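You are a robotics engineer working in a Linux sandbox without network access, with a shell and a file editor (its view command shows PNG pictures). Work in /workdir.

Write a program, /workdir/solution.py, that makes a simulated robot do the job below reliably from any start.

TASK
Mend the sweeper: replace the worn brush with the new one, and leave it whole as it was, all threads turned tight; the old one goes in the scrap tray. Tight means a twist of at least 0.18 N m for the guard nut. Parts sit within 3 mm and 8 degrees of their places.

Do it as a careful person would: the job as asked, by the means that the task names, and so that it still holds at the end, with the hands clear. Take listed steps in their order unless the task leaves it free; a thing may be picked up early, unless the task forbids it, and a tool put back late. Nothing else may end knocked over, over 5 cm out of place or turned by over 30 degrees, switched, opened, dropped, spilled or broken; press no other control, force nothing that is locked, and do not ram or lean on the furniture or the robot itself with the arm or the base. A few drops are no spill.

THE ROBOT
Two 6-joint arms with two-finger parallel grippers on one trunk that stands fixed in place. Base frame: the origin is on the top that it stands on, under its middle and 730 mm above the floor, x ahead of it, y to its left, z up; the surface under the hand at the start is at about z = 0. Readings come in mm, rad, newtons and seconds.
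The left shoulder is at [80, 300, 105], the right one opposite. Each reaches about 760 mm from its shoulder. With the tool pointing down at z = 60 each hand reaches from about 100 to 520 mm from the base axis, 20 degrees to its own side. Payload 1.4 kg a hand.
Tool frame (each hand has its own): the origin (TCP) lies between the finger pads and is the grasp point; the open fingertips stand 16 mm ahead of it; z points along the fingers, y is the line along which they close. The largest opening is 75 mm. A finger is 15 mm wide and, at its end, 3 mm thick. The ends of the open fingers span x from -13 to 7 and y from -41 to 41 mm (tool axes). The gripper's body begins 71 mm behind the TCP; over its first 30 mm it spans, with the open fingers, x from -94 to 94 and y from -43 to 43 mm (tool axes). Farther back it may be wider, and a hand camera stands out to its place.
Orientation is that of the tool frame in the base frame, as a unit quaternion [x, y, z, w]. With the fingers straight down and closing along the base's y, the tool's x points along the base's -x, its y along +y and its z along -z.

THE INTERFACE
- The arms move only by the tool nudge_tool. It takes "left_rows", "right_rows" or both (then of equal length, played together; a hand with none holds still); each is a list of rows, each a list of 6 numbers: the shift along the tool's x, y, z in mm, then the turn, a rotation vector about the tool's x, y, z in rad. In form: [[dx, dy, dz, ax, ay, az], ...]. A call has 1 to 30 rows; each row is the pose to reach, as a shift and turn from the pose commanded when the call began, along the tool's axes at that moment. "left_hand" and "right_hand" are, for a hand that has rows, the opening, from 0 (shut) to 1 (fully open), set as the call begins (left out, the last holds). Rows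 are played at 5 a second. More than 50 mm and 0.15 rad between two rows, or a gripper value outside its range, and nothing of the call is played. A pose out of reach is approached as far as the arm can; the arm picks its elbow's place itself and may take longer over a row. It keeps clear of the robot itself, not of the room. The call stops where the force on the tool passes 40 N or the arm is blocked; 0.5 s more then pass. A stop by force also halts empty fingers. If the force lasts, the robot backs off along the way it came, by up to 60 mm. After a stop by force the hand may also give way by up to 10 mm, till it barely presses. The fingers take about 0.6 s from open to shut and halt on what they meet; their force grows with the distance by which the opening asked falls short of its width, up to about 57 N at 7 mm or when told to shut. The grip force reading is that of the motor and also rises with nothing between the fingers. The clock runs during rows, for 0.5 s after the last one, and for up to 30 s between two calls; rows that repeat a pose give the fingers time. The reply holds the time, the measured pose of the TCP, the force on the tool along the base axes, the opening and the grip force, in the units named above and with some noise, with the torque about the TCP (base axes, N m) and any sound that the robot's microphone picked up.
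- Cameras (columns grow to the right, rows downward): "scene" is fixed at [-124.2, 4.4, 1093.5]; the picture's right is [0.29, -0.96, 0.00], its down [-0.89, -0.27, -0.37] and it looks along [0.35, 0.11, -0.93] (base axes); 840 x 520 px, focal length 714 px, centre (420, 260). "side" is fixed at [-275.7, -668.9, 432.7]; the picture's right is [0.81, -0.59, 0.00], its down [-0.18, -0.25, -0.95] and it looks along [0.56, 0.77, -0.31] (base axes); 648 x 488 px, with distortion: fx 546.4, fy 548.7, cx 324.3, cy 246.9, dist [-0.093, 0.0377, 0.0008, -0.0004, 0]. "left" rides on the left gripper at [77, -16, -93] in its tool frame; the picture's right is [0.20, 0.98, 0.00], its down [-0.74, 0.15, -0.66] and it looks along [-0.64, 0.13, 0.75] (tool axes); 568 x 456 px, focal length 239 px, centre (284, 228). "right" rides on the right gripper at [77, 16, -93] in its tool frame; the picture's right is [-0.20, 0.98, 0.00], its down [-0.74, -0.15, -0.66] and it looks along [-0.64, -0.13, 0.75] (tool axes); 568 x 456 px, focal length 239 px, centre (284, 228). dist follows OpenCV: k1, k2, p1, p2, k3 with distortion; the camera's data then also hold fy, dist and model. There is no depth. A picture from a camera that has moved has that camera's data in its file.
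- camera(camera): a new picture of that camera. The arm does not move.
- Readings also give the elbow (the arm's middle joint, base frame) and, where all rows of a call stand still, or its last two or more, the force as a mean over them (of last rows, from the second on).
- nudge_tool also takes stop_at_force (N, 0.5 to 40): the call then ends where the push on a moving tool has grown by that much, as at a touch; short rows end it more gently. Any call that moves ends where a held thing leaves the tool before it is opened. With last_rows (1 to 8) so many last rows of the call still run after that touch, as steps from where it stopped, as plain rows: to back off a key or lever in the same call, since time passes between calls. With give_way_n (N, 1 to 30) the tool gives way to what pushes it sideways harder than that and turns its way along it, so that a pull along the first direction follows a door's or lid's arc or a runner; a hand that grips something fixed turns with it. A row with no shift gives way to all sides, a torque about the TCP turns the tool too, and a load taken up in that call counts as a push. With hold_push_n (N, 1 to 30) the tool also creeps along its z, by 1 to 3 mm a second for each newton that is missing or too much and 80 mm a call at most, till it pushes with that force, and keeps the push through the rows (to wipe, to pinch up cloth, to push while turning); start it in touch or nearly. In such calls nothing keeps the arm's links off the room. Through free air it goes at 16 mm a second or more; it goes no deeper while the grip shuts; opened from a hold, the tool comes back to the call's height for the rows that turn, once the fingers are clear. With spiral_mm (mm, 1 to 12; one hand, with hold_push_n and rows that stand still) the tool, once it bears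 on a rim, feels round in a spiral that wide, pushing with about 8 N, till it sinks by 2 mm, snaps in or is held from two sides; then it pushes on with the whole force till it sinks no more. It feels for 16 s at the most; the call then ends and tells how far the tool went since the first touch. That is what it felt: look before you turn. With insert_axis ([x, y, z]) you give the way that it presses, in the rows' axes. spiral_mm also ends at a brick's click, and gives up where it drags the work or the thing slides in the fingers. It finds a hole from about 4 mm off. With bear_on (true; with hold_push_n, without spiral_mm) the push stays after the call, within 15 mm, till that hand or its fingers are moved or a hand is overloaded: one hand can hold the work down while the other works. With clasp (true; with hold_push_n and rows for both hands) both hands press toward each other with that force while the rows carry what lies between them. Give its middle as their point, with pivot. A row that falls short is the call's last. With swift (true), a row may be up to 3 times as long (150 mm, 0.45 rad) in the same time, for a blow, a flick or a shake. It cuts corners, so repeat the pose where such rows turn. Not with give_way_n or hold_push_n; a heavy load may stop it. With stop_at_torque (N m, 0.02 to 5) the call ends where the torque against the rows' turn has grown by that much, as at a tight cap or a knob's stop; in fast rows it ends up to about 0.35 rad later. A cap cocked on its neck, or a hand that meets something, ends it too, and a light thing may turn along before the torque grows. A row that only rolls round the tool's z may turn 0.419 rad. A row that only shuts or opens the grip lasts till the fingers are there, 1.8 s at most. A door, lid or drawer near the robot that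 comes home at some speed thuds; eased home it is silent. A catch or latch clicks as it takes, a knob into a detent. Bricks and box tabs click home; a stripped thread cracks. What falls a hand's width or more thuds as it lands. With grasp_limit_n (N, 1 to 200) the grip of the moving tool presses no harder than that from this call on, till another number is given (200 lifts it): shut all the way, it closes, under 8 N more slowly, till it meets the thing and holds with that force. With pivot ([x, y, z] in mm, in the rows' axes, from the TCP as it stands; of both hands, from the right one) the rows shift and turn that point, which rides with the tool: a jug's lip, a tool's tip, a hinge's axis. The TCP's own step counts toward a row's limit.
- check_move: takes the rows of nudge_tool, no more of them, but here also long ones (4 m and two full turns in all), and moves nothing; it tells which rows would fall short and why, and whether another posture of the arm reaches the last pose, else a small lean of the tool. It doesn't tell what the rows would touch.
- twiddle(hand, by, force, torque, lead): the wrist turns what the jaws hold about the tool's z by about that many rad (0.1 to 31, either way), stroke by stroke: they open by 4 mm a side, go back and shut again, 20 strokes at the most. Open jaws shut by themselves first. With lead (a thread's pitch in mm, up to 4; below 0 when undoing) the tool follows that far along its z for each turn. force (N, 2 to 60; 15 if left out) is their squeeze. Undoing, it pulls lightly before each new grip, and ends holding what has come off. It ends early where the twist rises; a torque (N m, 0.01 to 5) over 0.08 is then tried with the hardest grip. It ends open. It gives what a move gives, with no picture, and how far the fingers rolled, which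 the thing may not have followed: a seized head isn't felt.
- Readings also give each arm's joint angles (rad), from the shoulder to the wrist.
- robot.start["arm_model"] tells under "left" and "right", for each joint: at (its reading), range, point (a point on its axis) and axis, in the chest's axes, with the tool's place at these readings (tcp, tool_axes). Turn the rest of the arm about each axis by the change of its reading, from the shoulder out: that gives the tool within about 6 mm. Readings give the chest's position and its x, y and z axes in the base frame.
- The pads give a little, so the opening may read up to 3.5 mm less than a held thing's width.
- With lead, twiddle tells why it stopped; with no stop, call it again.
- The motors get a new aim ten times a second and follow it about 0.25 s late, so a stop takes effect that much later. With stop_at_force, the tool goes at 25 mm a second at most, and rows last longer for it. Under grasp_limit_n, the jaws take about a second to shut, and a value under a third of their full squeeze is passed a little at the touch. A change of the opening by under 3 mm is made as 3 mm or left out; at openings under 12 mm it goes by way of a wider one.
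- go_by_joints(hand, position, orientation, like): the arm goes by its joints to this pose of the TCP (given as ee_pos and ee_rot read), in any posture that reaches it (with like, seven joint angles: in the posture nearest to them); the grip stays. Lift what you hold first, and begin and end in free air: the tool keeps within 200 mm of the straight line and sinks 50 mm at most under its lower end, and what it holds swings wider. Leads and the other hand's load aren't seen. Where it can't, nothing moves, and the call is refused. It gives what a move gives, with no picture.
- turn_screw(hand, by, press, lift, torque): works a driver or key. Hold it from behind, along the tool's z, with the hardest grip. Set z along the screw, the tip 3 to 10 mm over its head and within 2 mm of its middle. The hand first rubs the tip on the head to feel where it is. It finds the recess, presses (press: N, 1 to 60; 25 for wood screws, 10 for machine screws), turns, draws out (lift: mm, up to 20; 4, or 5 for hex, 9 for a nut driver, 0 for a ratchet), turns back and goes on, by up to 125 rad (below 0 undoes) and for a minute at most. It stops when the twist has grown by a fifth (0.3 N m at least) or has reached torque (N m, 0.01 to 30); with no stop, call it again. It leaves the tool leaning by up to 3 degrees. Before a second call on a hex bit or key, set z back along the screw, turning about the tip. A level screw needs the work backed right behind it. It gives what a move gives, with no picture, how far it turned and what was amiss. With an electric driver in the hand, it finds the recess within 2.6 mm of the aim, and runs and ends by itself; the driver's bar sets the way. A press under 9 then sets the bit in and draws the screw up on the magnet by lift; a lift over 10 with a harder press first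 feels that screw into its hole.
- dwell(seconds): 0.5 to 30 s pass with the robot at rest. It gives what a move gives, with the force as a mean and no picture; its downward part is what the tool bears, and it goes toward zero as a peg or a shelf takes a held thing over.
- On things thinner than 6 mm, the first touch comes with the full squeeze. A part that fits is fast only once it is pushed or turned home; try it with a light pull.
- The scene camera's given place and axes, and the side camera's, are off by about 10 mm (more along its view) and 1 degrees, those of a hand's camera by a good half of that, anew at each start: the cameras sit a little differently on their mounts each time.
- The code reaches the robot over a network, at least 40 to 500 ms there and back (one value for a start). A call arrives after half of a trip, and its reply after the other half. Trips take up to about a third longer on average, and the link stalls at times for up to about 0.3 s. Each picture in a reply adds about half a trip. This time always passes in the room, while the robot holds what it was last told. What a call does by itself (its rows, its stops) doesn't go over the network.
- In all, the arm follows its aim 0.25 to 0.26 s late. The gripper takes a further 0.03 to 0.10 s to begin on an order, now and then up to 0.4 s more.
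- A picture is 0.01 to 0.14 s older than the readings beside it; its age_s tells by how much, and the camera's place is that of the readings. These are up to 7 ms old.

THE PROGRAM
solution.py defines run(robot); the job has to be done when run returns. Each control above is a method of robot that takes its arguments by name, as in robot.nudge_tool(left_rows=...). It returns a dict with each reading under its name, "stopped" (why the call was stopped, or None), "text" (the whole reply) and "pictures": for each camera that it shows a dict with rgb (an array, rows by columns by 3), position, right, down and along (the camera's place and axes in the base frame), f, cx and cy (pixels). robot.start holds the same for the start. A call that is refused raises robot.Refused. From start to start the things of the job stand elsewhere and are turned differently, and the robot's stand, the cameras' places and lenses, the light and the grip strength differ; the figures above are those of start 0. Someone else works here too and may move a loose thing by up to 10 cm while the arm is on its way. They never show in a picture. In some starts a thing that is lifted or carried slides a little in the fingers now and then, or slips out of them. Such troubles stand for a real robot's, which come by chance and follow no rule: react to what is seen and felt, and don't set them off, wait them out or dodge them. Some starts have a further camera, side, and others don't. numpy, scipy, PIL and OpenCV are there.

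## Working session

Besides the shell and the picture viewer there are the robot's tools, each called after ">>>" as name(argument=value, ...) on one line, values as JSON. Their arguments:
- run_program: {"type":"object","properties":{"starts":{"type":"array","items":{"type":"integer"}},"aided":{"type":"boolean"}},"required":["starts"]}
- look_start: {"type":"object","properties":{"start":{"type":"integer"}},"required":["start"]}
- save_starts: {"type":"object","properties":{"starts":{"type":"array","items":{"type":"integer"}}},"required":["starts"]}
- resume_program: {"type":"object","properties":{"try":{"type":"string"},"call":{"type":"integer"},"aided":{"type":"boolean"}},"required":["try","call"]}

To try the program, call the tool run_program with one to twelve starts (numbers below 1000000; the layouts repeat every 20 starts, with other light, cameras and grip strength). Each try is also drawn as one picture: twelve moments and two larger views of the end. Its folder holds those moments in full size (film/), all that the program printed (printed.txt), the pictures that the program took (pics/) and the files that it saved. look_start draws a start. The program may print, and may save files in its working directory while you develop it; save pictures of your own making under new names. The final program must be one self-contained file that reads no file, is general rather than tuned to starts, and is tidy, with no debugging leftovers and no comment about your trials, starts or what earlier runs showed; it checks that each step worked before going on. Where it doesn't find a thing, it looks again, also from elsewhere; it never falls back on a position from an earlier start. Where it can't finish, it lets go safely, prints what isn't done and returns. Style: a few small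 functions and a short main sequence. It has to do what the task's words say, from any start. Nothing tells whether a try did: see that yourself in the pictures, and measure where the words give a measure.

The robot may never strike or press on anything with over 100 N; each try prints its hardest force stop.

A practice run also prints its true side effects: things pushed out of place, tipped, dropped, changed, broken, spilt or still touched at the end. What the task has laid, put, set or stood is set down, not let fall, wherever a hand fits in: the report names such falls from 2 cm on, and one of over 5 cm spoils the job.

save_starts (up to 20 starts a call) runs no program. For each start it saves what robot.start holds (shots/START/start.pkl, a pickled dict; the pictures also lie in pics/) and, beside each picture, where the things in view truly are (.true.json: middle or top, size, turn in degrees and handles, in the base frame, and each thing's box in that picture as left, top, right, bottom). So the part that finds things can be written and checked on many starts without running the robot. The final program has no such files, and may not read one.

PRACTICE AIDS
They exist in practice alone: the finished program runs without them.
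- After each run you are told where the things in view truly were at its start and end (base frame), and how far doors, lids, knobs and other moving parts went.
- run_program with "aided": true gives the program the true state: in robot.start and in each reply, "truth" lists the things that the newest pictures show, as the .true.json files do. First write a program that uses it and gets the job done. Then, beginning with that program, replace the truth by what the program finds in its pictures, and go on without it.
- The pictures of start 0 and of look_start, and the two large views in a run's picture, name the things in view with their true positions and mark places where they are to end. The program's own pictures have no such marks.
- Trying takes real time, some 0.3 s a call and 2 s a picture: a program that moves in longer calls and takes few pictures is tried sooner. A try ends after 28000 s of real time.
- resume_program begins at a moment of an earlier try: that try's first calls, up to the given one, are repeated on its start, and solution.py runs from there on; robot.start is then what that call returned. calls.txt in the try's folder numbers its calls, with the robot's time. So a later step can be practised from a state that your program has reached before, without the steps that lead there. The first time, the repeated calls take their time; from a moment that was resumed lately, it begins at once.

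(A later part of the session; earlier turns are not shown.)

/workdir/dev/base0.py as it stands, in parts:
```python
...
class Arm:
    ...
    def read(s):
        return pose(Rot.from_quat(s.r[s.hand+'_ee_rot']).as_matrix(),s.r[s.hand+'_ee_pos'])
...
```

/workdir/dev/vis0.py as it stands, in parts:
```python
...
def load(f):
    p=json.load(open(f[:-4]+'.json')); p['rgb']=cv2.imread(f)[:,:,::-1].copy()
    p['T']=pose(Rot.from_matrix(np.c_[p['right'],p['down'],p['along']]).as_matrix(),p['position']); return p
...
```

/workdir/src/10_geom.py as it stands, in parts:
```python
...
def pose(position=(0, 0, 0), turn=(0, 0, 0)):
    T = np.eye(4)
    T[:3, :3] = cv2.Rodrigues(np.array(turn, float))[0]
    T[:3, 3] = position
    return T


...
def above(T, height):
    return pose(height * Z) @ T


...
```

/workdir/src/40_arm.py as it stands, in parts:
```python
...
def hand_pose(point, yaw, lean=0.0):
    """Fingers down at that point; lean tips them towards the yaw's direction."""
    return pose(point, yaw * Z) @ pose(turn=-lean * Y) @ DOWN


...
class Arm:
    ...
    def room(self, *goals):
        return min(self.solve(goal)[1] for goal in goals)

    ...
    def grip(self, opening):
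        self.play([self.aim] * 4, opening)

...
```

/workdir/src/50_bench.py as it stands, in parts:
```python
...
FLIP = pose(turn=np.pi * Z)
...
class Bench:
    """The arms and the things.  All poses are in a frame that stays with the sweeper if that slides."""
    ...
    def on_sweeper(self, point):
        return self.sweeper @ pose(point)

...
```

```bash
cd /workdir && cat src/60_moves.py src/70_nuts.py src/80_job.py
```

```text
# ---------------------------------------------------------------- moving about and searching

CLEAR = 108.0
LEANS = np.radians([15, 20, 10, 25])
SPIRAL = [pose(turn=0.8 * i * Z)[:3, 0] * min(i / 5, (29 - i) / 2, 4.5) for i in range(30)]


def lowest(arm, tool):
    """The height of the fingertips or of the load, whichever is lower, with the hand at that pose."""
    return min(tool[2, 3] - 16, *(place(tool @ arm.held, box(arm.load.half))[:, 2] if arm.load else [np.inf]))


def travel(bench, arm, goal, opening=None):
    """Up, across and down, no higher than the way needs."""
    here = arm.true_pose()
    level = max(lowest(arm, here), lowest(arm, goal))
    if apart(goal, here) > 30 or norm(step_between(here, goal)[3:]) > 0.5:
        level = CLEAR if not arm.load else CLEAR - 6 if bench.over_deck(here) and bench.over_deck(goal) else CLEAR + 6
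    level = min(level, CLEAR + 6)
    if lowest(arm, here) < level - 4:
        arm.go(above(here, level - lowest(arm, here)), pace=15)
    if lowest(arm, goal) < level - 4:
        arm.go(above(goal, level - lowest(arm, goal)), opening)
        arm.go(goal, pace=8)
    else:
        arm.go(goal, opening)


def home_pose(arm):
    return hand_pose(arm.pivots[0] * [1, 1, 0] + [150, 35 * arm.side, 170], 0, np.radians(8))


def go_home(bench, arm):
    if apart(arm.true_pose(), home_pose(arm)) > 30 or arm.true_pose()[2, 3] < 140:
        travel(bench, arm, home_pose(arm))


def make_way_for(bench, arm):
    for other in bench.arms:
        if other is not arm:
            go_home(bench, other)
    bench.busy = arm


def lookout(arm, point):
    """A pose of the hand from which its camera looks at that point."""
    foot = arm.pivots[0] * [1, 1, 0]
    way = point * [1, 1, 0] - foot
    return hand_pose(foot + unit(way) * np.clip(norm(way) - 100, 140, 340) + 170 * Z, np.arctan2(way[1], way[0]), np.radians(14))


def lookouts(arm):
    """Poses from which the camera sees, bit by bit, all that the arm can reach."""
    ways = [(240, 0), (420, 0), (420, -0.7), (420, -1.3), (240, -1.3), (240, -0.7), (240, 0.7), (400, 0.6)]
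    return [lookout(arm, arm.pivots[0] + reach * pose(turn=turn * arm.side * Z)[:3, 0]) for reach, turn in ways]


def find_sweeper(bench):
    """Finds it in the overview or from a lookout, then takes its place from close by."""
    arm = bench.busy
    for each in bench.arms:
        go_home(bench, each)
    spotted = bench.spot_sweeper(View(bench.robot.camera(camera="scene")["pictures"]["scene"]))
    for goal in lookouts(arm)[1:]:
        arm.go(lookout(arm, bench.sweeper[:3, 3]) if spotted else goal)
        from_near, spotted = spotted, bench.spot_sweeper(arm.situate(View(arm.shot())))
        if from_near and spotted:
            bench.sure = True
            return bench.look(arm)
    raise Trouble("the sweeper wasn't found")


def find(bench, part, first=None):
    """Unless the part's place is known, searches for it: where it was last, then all over the table."""
    if part.sure:
        return
    for arm in sorted(bench.arms, key=lambda arm: arm is not (first or bench.busy)):
        make_way_for(bench, arm)
        for goal in ([] if part.pose is None else [lookout(arm, part.pose[:3, 3])]) + lookouts(arm):
            travel(bench, arm, goal)
            if bench.locate(bench.look(arm), part):
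                return
    raise Trouble(f"the {part.name} wasn't found")


# ---------------------------------------------------------------- picking up and putting down

def ease(bench, arm, part, hand):
    """How well a pose of the hand at a part, and the way down to it, suit the arm."""
    joints, room = arm.solve(hand)
    if room > 0:
        room = min(room, arm.room(above(hand, max(30, CLEAR + 25 - hand[2, 3]))))
    body = place(inv(bench.sweeper) @ hand, corners(20, 0, -71, 72, 40))
    if any((norm(body[:, :2], axis=1) < DECK_RADIUS + 25) & (body[:, 2] < 100)):
        room = min(room, 0.02)
    tips = place(hand, np.vstack([finger_points(FINGER[1:5], part.opening, side) for side in (1, -1)]))
    things = [(other.pose, other.half) for other in bench.parts if other.sure and other is not part]
    things += [(bench.sweeper @ T, half) for T, half in FIXTURES]
    if any((abs(place(inv(T), tips)) < np.add(half, [3, 3, 0])).all(1).any() for T, half in things):
        room = min(room, 0.02)
    return min(room, 0.16) - 0.01 * abs(joints[5]) - 0.25 * abs(hand[2, 1])


def best_turn(bench, arm, part, T, grip):
    """The ease of the best way to hold the part at that pose, and the part's pose turned that way."""
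    options = [(ease(bench, arm, part, T @ turn @ grip) - 0.1 * (turn[1, 1] < 0 and not part.is_round), T @ turn)
               for turn in part.turns]
    return max(options, key=lambda option: option[0])


def best_grip(bench, part, target):
    """The arm and the grip that serve best both where the part lies and at the target."""
    options = []
    for arm, (rank, lean), along, flip in product(
            bench.arms, enumerate(LEANS), (0, -20)[:1 + part.rolls], (pose(), FLIP)[:2 - part.is_round]):
        grip = flip @ part.grip(lean, along)
        worst = min(best_turn(bench, arm, part, T, grip)[0] for T in (part.pose, target))
        options.append((worst - 0.012 * rank + 0.001 * along + 0.02 * (arm is bench.busy), arm, grip))
    dbg('grip', part.name, [(round(o[0], 2), o[1].name[0], pv(o[2])) for o in sorted(options, key=lambda o: -o[0])[:1]])  #D
    return max(options, key=lambda option: option[0])[1:]


def reach_over(bench, arm, part, grip, gap):
    """Steers the open hand, by its pictures, to that height over the part."""
    for _ in range(3):
        expected = best_turn(bench, arm, part, part.pose, grip)[1]
        travel(bench, arm, above(expected @ grip, gap), part.opening)
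        if gap < 40:
            arm.settle(above(expected @ grip, gap))
        if not bench.locate(bench.look(arm), part) or apart(part.pose, expected) > 40:
            break
        if apart(part.pose, expected) < gap / 5:
            return
    raise Trouble(f"the {part.name} wasn't where it had been")


def pick(bench, part, target):
    """Takes the part in a grip that also suits the target, and lifts it a little; gives the arm that holds it."""
    find(bench, part)
    arm, grip = best_grip(bench, part, target)
    make_way_for(bench, arm)
    gap = part.half[2] - part.tip + 7
    reach_over(bench, arm, part, grip, 50)
    reach_over(bench, arm, part, grip, gap)
    part.pose = best_turn(bench, arm, part, part.pose, grip)[1]
    hand = part.pose @ grip
    arm.go(above(hand, gap), wiggle=0.5)
    arm.go(hand, pace=3, shake=0.4, wiggle=0.4)
    if (arm.true_pose() - hand)[2, 3] > 3.5:
        raise part.lost("wasn't free for the fingers")
    arm.grip(part.width - 7)
    dbg('pick', part.name, arm.width, arm.squeeze, pv(inv(hand) @ arm.true_pose()))  #D
    if abs(arm.width - part.width) > 2.5:
        raise part.lost("wasn't between the fingers")
    view = bench.look(arm)
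    fit = Fit(view, part.outline, part.pose, [3, 3, 0.3 if bench.over_deck(part.pose) else 3, 0.006, 1e-4, 0.02], (8, 6, 4, 2.5, 2))
    arm.load, arm.held = part, inv(view.tool) @ (fit.pose if fit.share > 0.55 else part.pose)
    dbg('held', fit.count, round(fit.share, 2), pv(grip @ arm.held))  #D
    if arm.go(above(view.tool, gap + 8), pace=4, stop_at_force=14):
        raise arm.unload().lost("didn't come free")
    return arm


def carry(bench, arm, target, height):
    """Takes the load to that height over the target; gives the target turned as the arm will hold it."""
    target = best_turn(bench, arm, arm.load, target, inv(arm.held))[1]
    travel(bench, arm, above(target @ inv(arm.held), height))
    return target


def lower(arm):
    """Lowers the load till it bears on something."""
    for _ in range(6):
        here = arm.true_pose()
        touched = arm.go(above(here, -min(40, lowest(arm, here) + 25)), pace=2, stop_at_force=4)
        dbg('  lower', touched, (here - arm.true_pose())[:3, 3].round(1))  #D
        if touched and (here - arm.true_pose())[2, 3] < 3:
            return
    raise Trouble(f"nothing bore the {arm.load.name}")


def let_go(arm):
    part = arm.unload()
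    arm.grip(part.opening)
    arm.go(above(arm.true_pose(), 2 * part.half[2] + 12), pace=6)


def set_down(bench, arm, target, gap=10.0):
    target = carry(bench, arm, target, gap)
    bench.look(arm)
    arm.go(above(target @ inv(arm.held), gap), wiggle=0.6)
    lower(arm)
    dbg('set', arm.load.name, pv(inv(target) @ arm.true_pose() @ arm.held))  #D
    if (arm.true_pose() @ arm.held - target)[2, 3] > gap / 2 + 2:
        raise Trouble(f"something was in the way of the {arm.load.name}")
    let_go(arm)


def hover(bench, arm, target, height):
    """Brings the load to rest squarely over its place."""
    for _ in range(4):
        arm.settle(above(target @ inv(arm.held), height))
        bench.look(arm)
        dbg('hover', arm.load.name, pv(inv(target) @ arm.load.pose))  #D
        miss = arm.load.hull() - place(above(target, height), box(arm.load.half))
        if norm(miss[:, :2], axis=1).max() < 1.2 and abs(miss[:, 2]).max() < 3:
            return


def seat(bench, arm, target, catch):
    """Feels the load into its place; it can catch on something up to `catch` above that."""
    part, target = arm.load, carry(bench, arm, target, catch + 12)
    bench.look(arm)
    for attempt in range(5):
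        hover(bench, arm, target, catch + 5)
        goal = target @ inv(arm.held)
        arm.go(above(goal, catch - 1), pace=1.5, shake=0.4, wiggle=0.5)
        arm.follow([pose(shift) @ above(goal, catch - min(5, 2 + i)) for i, shift in enumerate(SPIRAL)])
        bench.look(arm)
        dbg('seat down', attempt, part.name, pv(inv(target) @ part.pose), arm.force)  #D
        if place(inv(target) @ part.pose, [part.half[1] * Y, -part.half[1] * Y])[:, 2].max() < catch - 1.7:
            arm.go(above(goal, -5), pace=2.5, shake=0.4, wiggle=0.5)
            bench.look(arm)
            dbg('seat home', attempt, part.name, pv(inv(target) @ part.pose), arm.force)  #D
            if (part.pose - target)[2, 3] < 2:
                arm.go(above(goal, -1))
                return let_go(arm)
    raise Trouble(f"the {part.name} didn't go into its place")


def confirm(bench, view, part, target, leeway):
    """Checks in a picture that a part that was let go lies at the target."""
    part.pose = upright(part.pose)
    part.pose[2, 3] = target[2, 3]
    if not bench.locate(view, part) or apart(part.pose, target) > leeway or abs(part.pose - target)[2, 3] > 1.5 + leeway / 4:
        raise part.lost("didn't stay where it was put")


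def park(bench, part, point):
    """Lays a part down at that point of the sweeper."""
    target = bench.on_sweeper(point)
    arm = bench.holder(part) or pick(bench, part, target)
    set_down(bench, arm, target)
    confirm(bench, bench.look(arm), part, target, 12)


def put_in(bench, part, catch, height=0.0):
    """Puts a part into its place in the sweeper, or to that height over it."""
    target = above(bench.on_sweeper(part.home), height)
    arm = bench.holder(part) or pick(bench, part, target)
    seat(bench, arm, target, catch)
    confirm(bench, bench.look(arm), part, target, 3)


# ---------------------------------------------------------------- the nuts

PITCH, THREAD, TIGHT = 1.0, 6.0, 0.27


class Wrench:
    """An arm that turns its nut in strokes, between the angles `first` and `last` about the stud."""

    def __init__(self, bench, arm):
        self.arm, self.nut = arm, bench.nuts[arm]
        self.stud = bench.on_sweeper(self.nut.home)
        make_way_for(bench, arm)
        self.plan()
        travel(bench, arm, self.hand((self.first + self.last) / 2, 32), self.nut.opening)
        bench.look(arm)
        self.plan()
        for angle in (self.last, (self.first + self.last) / 2, self.first):
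            arm.go(self.hand(angle, 22))
            bench.look(arm)
        arm.go(self.hand(self.first, 16), wiggle=1)
        arm.go(self.hand(self.first), pace=5)

    def hand(self, angle, lift=0.0):
        return self.stud @ pose((np.clip(self.nut.height, 0, THREAD) + lift) * Z, angle * Z) @ self.grip

    def plan(self):
        """Takes the first grip that leaves room for long strokes, or else the best."""
        way = self.stud[:3, 3] - self.arm.pivots[0]
        middle, options = np.arctan2(way[1], way[0]) - np.pi / 2 - yaw_of(self.stud), []
        for lean in LEANS:
            self.grip, ends = self.nut.grip(lean), [middle, middle]
            for i, step in enumerate((-0.13, 0.13)):
                while abs(ends[i] - middle) < 1.25 and self.arm.room(*[self.hand(ends[i] + step, h) for h in (-3, 22)]) > 0.06:
                    ends[i] += step
            options.append((self.grip, *ends))
        self.grip, self.first, self.last = max(options, key=lambda option: min(option[2] - option[1], 2.1))
        self.lead = (self.last - self.first) / (2 * np.pi) * PITCH
        dbg('strokes', np.degrees([np.arccos(-self.grip[2, 2]), self.first - middle, self.last - middle]).round())  #D
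        if self.last - self.first < 0.6:
            raise Trouble(f"the {self.arm.name} arm has no room to turn its nut")

    def swing(self, start, end, squeeze=0.0, lift=0.0, step=0.28):
        """Grips with that squeeze (mm), or opens, and then turns the hand about the stud."""
        shares = [0, 0, 0, *np.linspace(0, 1, int(abs(end - start) / step) + 2), 1]
        self.arm.follow([self.hand(start + share * (end - start), share * lift) for share in shares],
                        self.nut.width - squeeze if squeeze else self.nut.opening, swift=step > 0.15)
        if squeeze:
            self.check_grip()
            self.nut.height += np.sign(end - start) * self.lead
            self.nut.pose = above(self.stud, np.clip(self.nut.height, 0, THREAD))

    def check_grip(self):
        if abs(self.arm.width - self.nut.width) > 2.5:
            raise self.nut.lost("wasn't between the fingers")

    def draws_off(self):
        """Pulls lightly, and lifts the nut off if it follows."""
        arm, before = self.arm, self.arm.reading[2, 3]
        arm.follow([self.hand(self.last, lift) for lift in (3.5, 7, 7, 7)])
        dbg('pull', round(self.nut.height, 1), round(arm.reading[2, 3] - before, 1), arm.force)  #D
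        if arm.reading[2, 3] - before > 2.5:
            arm.load, arm.held = self.nut, inv(self.grip)
            if not arm.go(self.hand(self.last, 12), pace=3, stop_at_force=7):
                return True
            arm.load = None
        return False

    def twists_tight(self):
        """A clockwise stroke in small steps, which ends where the twist has risen to TIGHT."""
        self.arm.grip(self.nut.width - 7)
        self.check_grip()
        twists = [0.0, 0.0]
        for angle in np.arange(self.last - 0.12, self.first, -0.12):
            self.arm.follow([self.hand(angle, -1.5)] * 3)
            twists.append(self.arm.twist)
            if np.mean(twists[-3:]) > TIGHT:
                dbg('TIGHT', round(self.nut.height, 2), np.round(twists[2:], 2))  #D
                return True
        dbg('twist', round(self.nut.height, 2), np.round(twists[2:], 2))  #D
        self.nut.height -= self.lead
        return False


def on_stud(bench, nut):
    find(bench, nut)
    return not bench.holder(nut) and apart(nut.pose, bench.on_sweeper(nut.home)) < 9


def unscrew(bench, arm):
    """Turns the nut off its stud and ends holding it."""
    wrench = Wrench(bench, arm)
    nut, first, last = wrench.nut, wrench.first, wrench.last
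    for stroke in range(int(2 * THREAD / wrench.lead)):
        wrench.swing(first, last, 7, wrench.lead, 0.28 if stroke else 0.14)
        if nut.height > THREAD - 1.5 and wrench.draws_off():
            return
        wrench.swing(last, first)
    raise Trouble(f"the {nut.name} didn't come off")


def screw_down(bench, arm):
    """Runs the nut down its stud, the last turns slowly, and tightens it."""
    wrench = Wrench(bench, arm)
    nut, first, last = wrench.nut, wrench.first, wrench.last
    while nut.height > -THREAD:
        wrench.swing(first, last)
        if nut.height > THREAD - 0.7:
            wrench.swing(last, first, 4.5, -5, 0.14)
        elif nut.height > 0.3 + wrench.lead:
            wrench.swing(last, first, 4.5, -1.5)
        elif wrench.twists_tight():
            arm.load, arm.held = nut, inv(wrench.grip)
            let_go(arm)
            return confirm(bench, bench.look(arm), nut, wrench.stud, 2)
    nut.height = THREAD
    raise nut.lost("didn't get tight")


# ---------------------------------------------------------------- the job

def survey(bench):
    for arm in bench.arms:
        arm.calibrate_camera(arm.shot())
        arm.go(home_pose(arm), 44)
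        arm.calibrate_camera(arm.shot())
    find_sweeper(bench)
    for part in (bench.guard, bench.worn, *bench.nuts.values()):
        part.pose, part.sure = bench.on_sweeper(part.home), True


def take_off_nut(bench, arm):
    if on_stud(bench, bench.nuts[arm]):
        unscrew(bench, arm)
    park(bench, bench.nuts[arm], (-127, 60 * arm.side, DECK + 6))


def scrap_worn_brush(bench):
    worn, tray = bench.worn, bench.tray
    find(bench, tray, bench.left)
    arm = bench.holder(worn) or pick(bench, worn, above(tray.pose, 6))
    carry(bench, arm, above(tray.pose, 6), 80)
    if not bench.locate(bench.look(arm), tray):
        raise tray.lost("wasn't where it had been")
    set_down(bench, arm, above(tray.pose, 6), 25)
    view = bench.look(arm)
    bench.locate(view, tray)
    confirm(bench, view, worn, above(tray.pose, 6), 38)


def put_in_new_brush(bench):
    find(bench, bench.new, bench.right)
    put_in(bench, bench.new, 22.5)


def put_on_nut(bench, arm):
    nut = bench.nuts[arm]
    if not on_stud(bench, nut):
        nut.height = THREAD
        put_in(bench, nut, 3, THREAD)
    screw_down(bench, arm)


def free_hands(bench, keep_load=False):
    for arm in bench.arms:
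        if arm.load and not keep_load:
            lower(arm)
            part = arm.load
            let_go(arm)
            part.sure = False
        elif not arm.load and arm.squeeze > 8:
            arm.grip(arm.width + 12)


def withdraw(bench):
    free_hands(bench)
    for arm in bench.arms:
        go_home(bench, arm)


def persist(bench, step, *args):
    """Tries a step till it works, now and then with a fresh grip; tells whether it did."""
    for attempt in range(8):
        try:
            free_hands(bench, attempt % 3 < 2 or not bench.sure)
            if not bench.sure and step not in (survey, withdraw):
                find_sweeper(bench)
            step(bench, *args)
            return True
        except (Trouble, bench.robot.Refused) as trouble:
            print(f"Trouble: {trouble}")
            dbg('TROUBLE', _N[0], trouble)  #D
    return False


def run(robot):
    bench = Bench(robot)
    steps = [("find the sweeper", survey),
             ("take off the left nut", take_off_nut, bench.left),
             ("take off the right nut", take_off_nut, bench.right),
             ("take off the guard", park, bench.guard, (-66, 0, DECK + 4.5)),
             ("put the worn brush in the scrap tray", scrap_worn_brush),
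             ("put in the new brush", put_in_new_brush),
             ("put the guard back", put_in, bench.guard, 18),
             ("screw the right nut tight", put_on_nut, bench.right),
             ("screw the left nut tight", put_on_nut, bench.left)]
    bench, steps = dev_start(bench, steps)  #D
    while steps and persist(bench, *steps[0][1:]):
        state(bench, steps[0][0], len(steps) - 1)  #D
        steps.pop(0)
    if not persist(bench, withdraw):
        steps.append(("take the hands clear",))
    print("Not done: " + "; ".join(step[0] for step in steps) if steps else "The sweeper is mended.")
```

```bash
cd /workdir && cat dev/hook.py dev/mk.sh dev/mkres.py dev/common.py dev/t4.py; ls runs | tail -20
```

```text
# ---- development only
import pickle as _pk, traceback as _tb
_LOG=[]; _N=[0]; _F=open('dbg.txt','w'); _T={}
def dbg(*a):
    print(*a,file=_F); _F.flush()
def pv(T): return f'{T[:3,3].round(1)} {np.degrees(turn_of(T)).round(1)}'
np.set_printoptions(suppress=True,linewidth=200)
class _Spy:
    def __init__(s,r): s._r=r; s.start=r.start; s.Refused=r.Refused; s.n=0
    def __getattr__(s,k):
        f=getattr(s._r,k)
        def g(**a):
            r=f(**a); s.n+=1
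            txt=[l for l in r['text'].split('\n') if not l.startswith(('left_','right_','chest','clock','taken','head pan'))]
            h='left' if ('left_rows' in a or a.get('hand')=='left') else 'right'
            aa={x:(f'{len(y)}x{np.round(y[-1],2).tolist()}' if x.endswith('_rows') and x!='last_rows' else (round(y,2) if isinstance(y,float) else y)) for x,y in a.items()}
            dbg(f'  [{s.n}]',aa,*([f"t={r['clock']} p={r[h+'_ee_pos']} F={r[h+'_ft_force']} M={r[h+'_ft_torque']} w={r[h+'_width']} g={r[h+'_gripper_force']}"] if 'clock' in r else []),*txt)
            s.last=r; _N[0]=s.n
            new=[]
            for x in r.get('truth') or []:
                if 'centre' not in x or 'wheel' in x['name']: continue
                old=_T.setdefault(x['name'],[]); c=np.array(x['centre'])
                if all(norm(c-o)>2.5 for o in old[-2 if 'nut' in x['name'] else -1:]): new.append((x['name'],x['centre'],x.get('yaw'),x.get('tilt')))
                else: 
                    o=min(old[-2:],key=lambda o:norm(c-o)); old[:]=[p for p in old if p is not o]; c=o
                old.append(c)
            if new: dbg('  TRUE',new)
            return r
        return g
def keep(view,name,**k):
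    _LOG.append(dict(name=name,rgb=view.rgb,f=view.f,centre=view.centre,eye=view.eye.copy(),tool=getattr(view,'tool',None),hidden=np.packbits(view.hidden),**k))
def state(b,name='',left=None):
    _LOG.append(dict(name='state '+name,n=_N[0],left=left,S=b.sweeper,busy=b.busy.name,parts={p.name:p.pose for p in b.parts+[b.tray]},sure={p.name:p.sure for p in b.parts+[b.tray]},heights=[n.height for n in b.nuts.values()],
        arms=[dict(mount=a.mount,error=a.error,doubt=a.doubt,aim=a.aim,given_mount=a.given_mount,held=a.held,sag=a.sag,load=a.load and a.load.name) for a in b.arms]))
    dbg('STATE',name,_N[0])
def dev_start(b,steps):
    if '_STATES' in globals() and b.robot.start['clock']>1:
        s=restore(b)
        if s.get('left'): steps=steps[-s['left']:]
    if 'dev_steps' in globals(): steps=dev_steps(b,steps)
    return b,steps
_run=run
def run(robot):
    robot=_Spy(robot)
    if '_STATES' in globals() and robot.start['clock']>1: patch_start(robot)
    try: _run(robot)
    except Exception:
        dbg(_tb.format_exc()); print("CRASH", _tb.format_exc()[-300:])
    finally: _pk.dump(_LOG,open('views.pkl','wb'))
#!/bin/bash
cd /workdir; cat src/[0-8]*.py "$@" dev/hook.py > solution.py; python3 -m pyflakes solution.py 2>/dev/null | grep -v redefinition; python3 -c "import ast;ast.parse(open('solution.py').read())"
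import sys,pickle,base64,zlib,numpy as np
S=pickle.load(open('/workdir/shots/0/start.pkl','rb'))
def plain(x):
    if isinstance(x,np.ndarray): return x.tolist()
    if isinstance(x,dict): return {k:plain(v) for k,v in x.items()}
    if isinstance(x,(list,tuple)): return [plain(v) for v in x]
    if isinstance(x,np.generic): return x.item()
    return x
out=[]
for a in sys.argv[1:]:
    run,name=a.split(':')
    st=[d for d in pickle.load(open(f'/workdir/runs/{run}/views.pkl','rb')) if d['name']=='state '+name or (d['name'].startswith('state') and str(d['n'])==name)][0]
    print(run,name,st['n']); out.append(plain(st))
open('/workdir/dev/_blob.py','w').write(f'''
_STATES={out!r}
_MODEL={plain(S['arm_model'])!r}
def patch_start(robot):
    st=dict(robot.start); st.setdefault('arm_model',_MODEL); st.setdefault('chest position',[0.1,-0.1,105.0])
    pic=dict(rgb=np.zeros((8,8,3),np.uint8),f=1,cx=1,cy=1,position=[0,0,0],right=[1,0,0],down=[0,1,0],along=[0,0,1])
    st['pictures']=dict(left=pic,right=pic); robot.start=st; robot.last=st
def restore(b):
    s=min(_STATES,key=lambda s:sum(norm((np.array(d['aim'])-a.reading)[:3,3]) for d,a in zip(s['arms'],b.arms)))
    A=lambda x:None if x is None else np.array(x)
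    b.sweeper,b.sure,b.busy=A(s['S']),True,getattr(b,s['busy'])
    P={{p.name:p for p in b.parts+[b.tray]}}
    for n,T in s['parts'].items(): P[n].pose=A(T); P[n].sure=s['sure'][n]
    for n,h in zip(b.nuts.values(),s['heights']): n.height=h
    for d,a in zip(s['arms'],b.arms):
        for k in ('mount','error','doubt','aim','given_mount','held','sag'): setattr(a,k,A(d[k]))
        a.load=P[d['load']] if d['load'] else None
    b.robot.n=s['n']; dbg('RESTORED',s['name'],s['n'])
    return s
''')
import sys,glob,pickle,json; sys.path.insert(0,'/workdir/dev')
def dbg(*a,**k): pass
keep=dbg; _LOG=[{}]; _N=[0]
for _f in sorted(glob.glob('/workdir/src/[0-8]*.py')): exec(compile(open(_f).read(),_f,'exec'))
def logs(run):
    out=[]
    for r in pickle.load(open(run+'/log.pkl','rb')):
        for c,p in r['pictures'].items():
            p=dict(p); h=r['hand']; p['hand']=h; p['cam']=c; p['name']=r['name']; p['read']=r['read']; p['cmd']=r['cmd']; p['truth']=r.get('truth'); p['run']=run
            p['w']=r['read'][h+'_width']; p['tool']=pose(r['read'][h+'_ee_pos'],Rotation.from_quat(r['read'][h+'_ee_rot']).as_rotvec())
            out.append(p)
    return out
def loadpic(f):
    p=json.load(open(f[:-4]+'.json')); p['rgb']=cv2.imread(f)[:,:,::-1].copy(); return p
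def mont(ims,cols):
    h=max(i.shape[0] for i in ims);w=max(i.shape[1] for i in ims); rows=-(-len(ims)//cols)
    M=np.zeros((rows*h,cols*w,3),np.uint8)
    for k,i in enumerate(ims): M[k//cols*h:k//cols*h+i.shape[0],k%cols*w:k%cols*w+i.shape[1]]=i
    return M
def gam(im,g=0.6): return (255*(im/255.)**g).astype(np.uint8)
def up(im,s): return cv2.resize(im,None,fx=s,fy=s,interpolation=cv2.INTER_CUBIC if s>1 else cv2.INTER_AREA)
def save(f,im): cv2.imwrite(f,np.ascontiguousarray(im[:,:,::-1]))
def draw(fits,s=1,text=''):
    if not isinstance(fits,list): fits=[fits]
    v=fits[0].view; im=gam(v.rgb,0.7); im[v.hidden>0]//=2; im=up(im,s)
    for f in fits:
        for p,h in zip(f.view.project(place(f.pose,f.outline[:,:3])),f.hits):
            cv2.circle(im,tuple((p*s*4-2).astype(int)),3,(0,255,0) if h else (255,0,255),-1,cv2.LINE_AA,2)
    cv2.putText(im,text+' '.join(f'{f.count} {f.share:.2f}' for f in fits),(3,14),0,0.5,(255,255,0),1)
    return im
def ortho(v,z,x0,x1,y0,y1,s,T=np.eye(4)):
    A,B=np.meshgrid(np.arange(x1,x0,-1/s),np.arange(y1,y0,-1/s),indexing='ij')
    uv=v.project(place(T,np.stack([A,B,A*0+z],-1))).astype(np.float32)
    return cv2.remap(v.rgb,uv[...,0]-0.5,uv[...,1]-0.5,cv2.INTER_CUBIC)
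def pv(T): return f'{T[:3,3].round(1)} {np.degrees(turn_of(T)).round(1)}'
np.set_printoptions(suppress=True,linewidth=200)
def views(run):
    out=[]
    for d in pickle.load(open(run+'/views.pkl','rb')):
        if 'eye' not in d: continue
        e=d['eye']; v=View(dict(rgb=d['rgb'],f=d['f'],cx=d['centre'][0],cy=d['centre'][1],position=e[:3,3],right=e[:3,0],down=e[:3,1],along=e[:3,2]))
        v.tool=d['tool']; v.hidden=np.unpackbits(d['hidden'])[:v.hidden.size].reshape(v.hidden.shape); v.name=d['name']; v.d=d; out.append(v)
    return out
def allviews(run):
    D=pickle.load(open(run+'/views.pkl','rb')); it=iter(views(run)); return [next(it) if 'eye' in d else d for d in D]
OUT=dict(guard=guard_outline,**{'left nut':nut_outline,'right nut':nut_outline,'scrap tray':tray_outline,'worn brush':brush_outline(ANY),'new brush':brush_outline(GREEN)})
def overlay(v,s=1,g=.7):
    im=up(gam(v.rgb,g),s); d=v.d
    def dots(T,shape,col):
        o=moved(T,shape(place(inv(T),v.eye[:3,3]))); ok=place(inv(v.eye),o[:,:3])[:,2]>20
        for p in v.project(o[ok,:3]):
            if abs(p).max()<3000: cv2.circle(im,tuple((p*s*4-2).astype(int)),3,col,-1,cv2.LINE_AA,2)
    dots(d['S'],deck if d['closed'] else lambda e:np.vstack([deck(e),WELL]),(0,255,255))
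    for n,T in d['parts'].items():
        if n==d['load']: dots(v.tool@d['held'],OUT[n],(255,0,255))
        elif T is not None and n in OUT: dots(T,OUT[n],(255,255,0))
    return im
def show(run,idx,cols=3,s=1,crop=None,out='pics/a.png',ov=True):
    V=allviews(run); ims=[]
    for i in idx:
        im=overlay(V[i],s) if ov else up(gam(V[i].rgb,.7),s)
        if crop: im=im[int(crop[1]*s):int(crop[3]*s),int(crop[0]*s):int(crop[2]*s)].copy()
        cv2.putText(im,str(i),(3,16),0,0.6,(255,255,0),2); ims.append(im)
    save(out,mont(ims,cols))
exec(open('/workdir/dev/common.py').read())
import time
class R: pass
seen=set()
for n in range(20):
    r=R(); r.start=pickle.load(open(f'shots/{n}/start.pkl','rb')); b=Bench(r)
    T={t['name']:t for t in json.load(open(f'shots/{n}/pics/000_scene.true.json'))['things'] if 'centre' in t}
    b.sweeper=pose([*T['upturned sweeper']['centre'][:2],0])
    P=lambda nm,z:pose([*T[nm]['centre'][:2],z],np.radians(T[nm]['yaw']+90)*Z)
    def f(p,src,dst,busy):
        p.pose=src; b.busy=busy; t=time.time(); a,g=best_grip(b,p,dst); o=f'{a.name[0]} l{np.degrees(np.arccos(-g[2,2])):.0f} a{g[1,3]:.0f}'
        for s in (src,dst):
            e,H=best_turn(b,a,p,s,g); fl=(inv(s)@H)[1,1]<0 and not p.is_round; H=H@g; o+=f' ({e:.2f} y{np.degrees(np.arctan2(-H[1,0],-H[0,0])):.0f}r{np.degrees(H[2,1]):.0f}{"F"*int(fl)})'
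        return o
    W=b.on_sweeper(b.new.home); t=time.time()
    b.guard.pose,b.guard.sure=b.on_sweeper((-66,0,76.5)),True
    print(n,b.sweeper[:2,3],'new',f(b.new,P('brush',25),W,b.right),round(time.time()-t,1),end=' | ')
    if tuple(b.sweeper[:2,3]) not in seen:
        seen.add(tuple(b.sweeper[:2,3]))
        print('\n    worn',f(b.worn,W,P('scrap tray',21),b.left),'| guard',f(b.guard,b.on_sweeper((0,0,76.5)),b.on_sweeper((-66,0,76.5)),b.right),end=' ')
        b.guard.pose=b.on_sweeper(b.guard.home)
        for a in b.arms: print('| nut',f(b.nuts[a],b.on_sweeper((-127,60*a.side,78)),b.on_sweeper((0,97*a.side,93)),b.right),end=' ')
    print()
print([round(a.room(g),2) for a in b.arms for g in [home_pose(a)]+lookouts(a)])
006_start6
006_start9
007_start0
007_start1
007_start6
007_start9
008_start1
009_start1
010_start0
010_start1
010_start12
010_start18
010_start19
010_start2
010_start3
010_start4
010_start6
010_start7
010_start8
010_start9
```

```bash
cd /workdir && grep -v '^  \[' runs/010_start6/dbg.txt | grep -n -A60 'take off the guard' | cut -c1-200 | head -120
```

```text
92:STATE take off the guard 153
93-look 22 l 99 0.82 surprise [0.1 2.1 7. ] [-0.4 -1.1  0.3] at [-184.4  405.9  173.6]
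94-  refit scrap tray True 208 0.95 [-0.   3.6 -1.9] [-0.2  1.6  2.5] at [-82.9 320.2  13.1] [-0.2  1.6 -0.9]
95-  refit scrap tray False 74 0.4 [-0.4 -0.7 -1.6] [-0.4  1.6  2.5] at [-84.7 195.7  13.4] [-0.3  1.7 -1. ]
96-  refit scrap tray False 48 0.23 [-13.5  -3.   -6.6] [-13.3   1.8   8.7] at [-71.6 432.8   8.4] [-12.6   4.9 -18.6]
97-  locate scrap tray [-82.9 320.2  13.1] [-0.2  1.6 -0.9]
98-grip worn brush [(np.float64(-0.04), 'l', '[ 0.   6.9 10. ] [113.4 113.4 -25.1]')]
99-look 23 l 271 0.91 surprise [ 0.7  5.5 -9.2] [1.3 1.  0.5] at [  0.8   9.2 125.2]
100-    tint 52 63
101-  refit worn brush True 106 0.74 [-0.   0.4 -0. ] [0.  0.  0.3] at [-0.   0.4 66.7] [0.  0.  0.3]
102-  locate worn brush [-0.   0.4 66.7] [0.  0.  0.3]
103-  settle [-0.3 -1.9  5.7] [0. 0. 0.]
104-look 24 l 244 0.89 surprise [-0.5 -1.4  2.1] [-0.1 -0.3 -0.1] at [ -1.2   9.2 100.6]
105-    tint 39 63
106-  refit worn brush True 120 0.73 [-0.1 -0.1 -0.1] [-0.1  0.  -0.1] at [-0.1  0.3 66.6] [-0.1 -0.   0.2]
107-  locate worn brush [-0.1  0.3 66.6] [-0.1 -0.   0.2]
108-pick worn brush 32.8 55.6 [ 2.2 -0.2 -1.5] [ 0.4  0.8 -0. ]
109-look 25 l 193 0.91 surprise [0.6 0.2 0.3] [ 0.1  0.  -0.1] at [-1.8  9.8 76.9]
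110-held 51 0.45 [-0.3 -2.9 -0.4] [-0.9 -0.4  0.2]
111-  TRUE [('worn brush', [397.0, -108.0, 101.0], -90.0, 9)]
112-TROUBLE 168 the left arm can't reach [405. -79. 145.]
113-TROUBLE 168 the left arm can't reach [405. -79. 145.]
114-  TRUE [('worn brush', [398.0, -108.0, 81.0], -90.0, 9)]
115-  lower True [-1.1  0.  19.8]
116-  TRUE [('worn brush', [400.0, -111.0, 68.0], -90.0, 9)]
117-  lower True [-2.   2.8 13.4]
118-  lower True [-0.1 -0.3  0. ]
119-TROUBLE 172 the left arm can't reach [409. -81. 125.]
120-grip worn brush [(np.float64(-0.04), 'l', '[ 0.   6.9 10. ] [113.4 113.4 -25.1]')]
121-TROUBLE 172 the left arm can't reach [409. -81. 128.]
122-grip worn brush [(np.float64(-0.04), 'l', '[ 0.   6.9 10. ] [113.4 113.4 -25.1]')]
123-TROUBLE 172 the left arm can't reach [409. -81. 128.]
124-grip worn brush [(np.float64(-0.04), 'l', '[ 0.   6.9 10. ] [113.4 113.4 -25.1]')]
125-TROUBLE 172 the left arm can't reach [409. -81. 128.]
126-grip worn brush [(np.float64(-0.04), 'l', '[ 0.   6.9 10. ] [113.4 113.4 -25.1]')]
127-TROUBLE 172 the left arm can't reach [409. -81. 128.]
128-grip worn brush [(np.float64(-0.04), 'l', '[ 0.   6.9 10. ] [113.4 113.4 -25.1]')]
129-TROUBLE 172 the left arm can't reach [409. -81. 128.]
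130-TROUBLE 172 the left arm can't reach [409. -81. 124.]
131-TROUBLE 172 the left arm can't reach [409. -81. 124.]
132-TROUBLE 172 the left arm can't reach [409. -81. 124.]
133-TROUBLE 172 the left arm can't reach [409. -81. 124.]
134-TROUBLE 172 the left arm can't reach [409. -81. 124.]
135-TROUBLE 172 the left arm can't reach [409. -81. 124.]
136-TROUBLE 172 the left arm can't reach [409. -81. 124.]
137-TROUBLE 172 the left arm can't reach [409. -81. 124.]
```

```bash
cd /workdir && cat > dev/t9.py <<'E'
exec(open('/workdir/dev/common.py').read())
class R: pass
r=R(); r.start=pickle.load(open('shots/6/start.pkl','rb')); b=Bench(r); a=b.left
print(np.degrees(a.limits).round(), a.pivots.round(), a.axes.round(2), a.rest_pose.round(2))
for z in (30,80,110,150,180):
    row=[]
    for lean in (0,10,15,20,25,30,35,45):
        rs=[r for r in range(100,760,5) if a.room(hand_pose((80+r,300,z),0,np.radians(lean)))>0.02]
        row.append((lean,min(rs),max(rs)))
    print(z,row)
b.sweeper=pose((400,-110,0))
p=b.worn
for lean in (15,20,25,30):
  for along in (0,-20,-35):
    print(lean,along,[ (roll,[round(a.room(above(b.on_sweeper(p.home)@pose(turn=np.radians(roll)*Y)@FLIP@p.grip(np.radians(lean),along),h)),2) for h in (0,50,75)]) for roll in (0,-8,-16)])
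E
python3 dev/t9.py; grep -n -B3 -A12 'TROUBLE' runs/010_start19/dbg.txt | grep -v '  \[[0-9]*\] {' | cut -c1-200 | head -150
```

```text
[[-148.  173.]
 [ -88.  118.]
 [   2.  175.]
 [ -88.   88.]
 [   2.  178.]
 [-118.  118.]] [[ 60. 300.  64.]
 [ 80. 300. 105.]
 [193. 299. 344.]
 [445. 297. 354.]
 [482. 297. 279.]
 [442. 297. 245.]] [[ 0.    0.   -1.  ]
 [ 0.01  1.    0.  ]
 [ 0.01  1.    0.  ]
 [ 0.01  1.    0.  ]
 [ 1.   -0.01 -0.03]
 [ 0.03  0.    1.  ]] [[ -1.    -0.    -0.03 394.4 ]
 [ -0.     1.    -0.   296.2 ]
 [  0.03  -0.    -1.   115.  ]
 [  0.     0.     0.     1.  ]]
30 [(0, 100, 435), (10, 100, 485), (15, 100, 505), (20, 100, 525), (25, 100, 550), (30, 100, 570), (35, 100, 595), (45, 215, 635)]
80 [(0, 100, 405), (10, 100, 460), (15, 100, 485), (20, 100, 505), (25, 100, 530), (30, 100, 555), (35, 100, 575), (45, 100, 620)]
110 [(0, 100, 375), (10, 100, 440), (15, 100, 470), (20, 100, 490), (25, 100, 515), (30, 100, 540), (35, 100, 565), (45, 100, 610)]
150 [(0, 100, 315), (10, 100, 405), (15, 100, 440), (20, 100, 465), (25, 100, 490), (30, 100, 515), (35, 100, 540), (45, 100, 590)]
259-    tint 27 63
260-  refit worn brush False 106 0.74 [-0.3  0.6 -0.1] [0.1 0.  0.3] at [-0.3  0.6 66.6] [0.1 0.  0.3]
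261-  locate worn brush False
262:TROUBLE 154 the worn brush wasn't where it had been
266-look 25 l 216 0.85 surprise [-2.3 -1.   1.1] [-0.2 -0.3 -0.3] at [-104.5  115.7  169.2]
267-    tint 48 49
268-  refit worn brush True 85 0.79 [-9.3  6.1  8.8] [0.2 0.  0.3] at [-9.6  6.7 75.5] [0.4 0.  0.6]
269-    tint 48 49
270-  refit worn brush True 84 0.79 [-9.6  6.6  8.8] [0.3 0.  0.5] at [-9.6  6.6 75.5] [0.3 0.  0.5]
271-    tint 47 48
272-  refit worn brush True 82 0.78 [ 10.   -3.6 -11.4] [-1.   0.   0.9] at [-11.7   6.5  77.6] [-1.   0.  -0.9]
273-    tint 36 57
274-  refit worn brush True 82 0.56 [  8.4 -19.4 -11.6] [-1.8  0.   0.3] at [-11.6  61.2  77.4] [-1.8  0.  -1.5]
--
295-    tint 15 28
296-  refit worn brush False 47 0.39 [ 8.7 11.2 -5.4] [ 2.3 -0.  -3.4] at [-72.6 -95.7  83.6] [  1.9  -1.6 -81.1]
297-  locate worn brush False
298:TROUBLE 163 the worn brush wasn't where it had been
302-look 28 l 221 0.86 surprise [-2.  -0.6  0.9] [-0.1 -0.2 -0.4] at [-106.4  115.6  171.2]
303-    tint 50 51
304-  refit worn brush True 86 0.8 [-9.5  6.3  7.2] [-0.3  0.   1. ] at [-10.4   8.   76.2] [ 1.2 -0.   1.3]
305-    tint 49 51
306-  refit worn brush True 84 0.79 [-10.4   7.1   9.6] [0.3 0.  0.6] at [-10.4   7.1  76.3] [0.3 0.  0.6]
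307-    tint 47 48
308-  refit worn brush True 80 0.77 [  8.9  -3.2 -10.4] [-1.1 -0.   0.9] at [-12.7   6.9  78.6] [-1.1  0.  -0.9]
309-    tint 36 57
310-  refit worn brush True 85 0.58 [  7.2 -19.7 -10.5] [-2.4 -0.  -0. ] at [-12.8  60.9  78.5] [-2.4  0.  -1.8]
--
335-    tint 3 25
336-  refit worn brush False 54 0.47 [ 17.8   2.4 -12.4] [-0.   0.   4.9] at [ -67.7 -110.1   76.6] [-0.  -0.  47.1]
337-  locate worn brush False
338:TROUBLE 174 the worn brush wasn't where it had been
342-look 32 l 216 0.85 surprise [-0.6  0.1  0.5] [-0.3 -0.2 -0.3] at [-104.8  115.1  168.8]
343-    tint 48 48
344-  refit worn brush True 82 0.77 [-9.6  6.1  7.6] [-0.4  0.   0.7] at [-10.4   7.6  76.1] [ 0.8 -0.   1. ]
345-    tint 48 48
346-  refit worn brush True 82 0.77 [-10.4   6.9   9.4] [0.3 0.  0.5] at [-10.4   6.9  76.1] [0.3 0.  0.5]
347-    tint 45 45
348-  refit worn brush True 81 0.76 [  9.   -1.1 -10.5] [-1.3  0.   0.7] at [-12.7   6.6  78.5] [-1.3  0.  -1.1]
349-    tint 36 58
350-  refit worn brush True 80 0.56 [  7.4 -17.  -10.8] [-2.2 -0.   0. ] at [-12.5  61.1  78.2] [-2.2  0.  -1.8]
--
380-held 77 0.66 [-0.1  0.4  3.2] [-1.1 -0.2  0.1]
382-  TRUE [('worn brush', [398.0, -60.0, 107.0], -90.0, 11)]
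383:TROUBLE 190 the left arm can't reach [406. -51. 142.]
384:TROUBLE 190 the left arm can't reach [406. -51. 142.]
386-  TRUE [('worn brush', [399.0, -61.0, 71.0], -90.0, 10)]
387-  lower True [-0.7  1.1 35.3]
389-  TRUE [('worn brush', [399.0, -61.0, 68.0], -90.0, 10)]
390-  lower True [0.4 0.4 3.4]
392-  lower True [ 0.1 -0.8  1.5]
--
451-  refit scrap tray False 74 0.58 [-9.1 -0.4 -1.2] [ 0.4 -1.4  0.9] at [-92.9 320.6  12.3] [-0.3  0.5 -0.1]
452-  refit scrap tray False 7 0.05 [-2.2  2.5 -2.8] [2.  2.9 2.4] at [-120.6  313.2   12.2] [  2.6   2.4 -23.4]
453-  locate scrap tray False
454:TROUBLE 214 the scrap tray wasn't where it had been
456-  TRUE [('worn brush', [317.0, 260.0, 130.0], -91.0, 1)]
458-  TRUE [('worn brush', [223.0, 276.0, 165.0], -11.0, 6)]
460-look 43 l 240 0.81 surprise [1.9 0.  1.4] [-0.3 -0.6 -0.2] at [-182.1  338.4  170.7]
461-  load worn brush 83 0.72 [ 0.4 -0.1 -0. ] | 77 [ 0.7 -0.3 -0.1] [-0.4  0.   0.3] at [-175.9  336.3  166. ] [ 0.   0.  79.1]
462-  refit scrap tray True 136 0.65 [-2.4 -0.5  0.8] [0.5 0.2 0.9] at [-86.1 320.5  14.1] [-0.1  2.  -0.2]
463-  refit scrap tray False 74 0.39 [-6.5 12.3 -5.2] [2.9 3.4 1.5] at [-21.1 255.7   9.8] [  4.9   0.4 -88.3]
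464-  refit scrap tray False 58 0.38 [-16.1   5.3 -11.9] [ 6.   3.4 -8.5] at [-146.1  251.6    3.1] [  7.4  -1.2 -86.2]
465-  locate scrap tray [-86.1 320.5  14.1] [-0.1  2.  -0.2]
--
473-  refit scrap tray False 75 0.59 [-3.7 -0.8 -0.4] [-0.3 -1.1  0. ] at [-89.9 319.7  13.8] [-0.4  1.  -0.1]
474-  refit scrap tray False 8 0.05 [ 3.6  2.6 -4.3] [0.5 2.1 1.3] at [-110.6  309.2   10.7] [  1.    1.9 -24.5]
475-  locate scrap tray False
476:TROUBLE 220 the scrap tray wasn't where it had been
478-  TRUE [('worn brush', [315.0, 259.0, 130.0], -90.0, 1)]
480-  TRUE [('worn brush', [220.0, 276.0, 163.0], -11.0, 6)]
482-look 45 l 246 0.85 surprise [ 0.1  0.4 -1.3] [-0.2 -0.1  0.1] at [-183.4  337.9  171.6]
483-  load worn brush 84 0.72 [ 0.5 -0.1 -0. ] | 84 [ 0.7 -0.3 -0.2] [-0.4  0.   0.2] at [-178.8  336.5  164.6] [ 0.   0.  79.3]
484-  refit scrap tray True 136 0.66 [0.2 0.  0.1] [-0.2  0.  -0.2] at [-86.  320.5  14.1] [-0.3  2.1 -0.4]
485-  refit scrap tray False 74 0.39 [-2.2 13.4 -2.9] [2.2 2.7 1.1] at [-22.6 257.5  12.1] [  3.8   0.4 -88.7]
486-  refit scrap tray False 59 0.39 [-13.1   4.6  -8. ] [ 4.4  2.5 -5.5] at [-147.8  254.5    7. ] [  5.4  -1.1 -87.2]
487-  locate scrap tray [-86.  320.5  14.1] [-0.3  2.1 -0.4]Traceback (most recent call last):
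  File "/workdir/dev/t9.py", line 9, in <module>
    row.append((lean,min(rs),max(rs)))
                     ~~~^^^^
ValueError: min() iterable argument is empty
```

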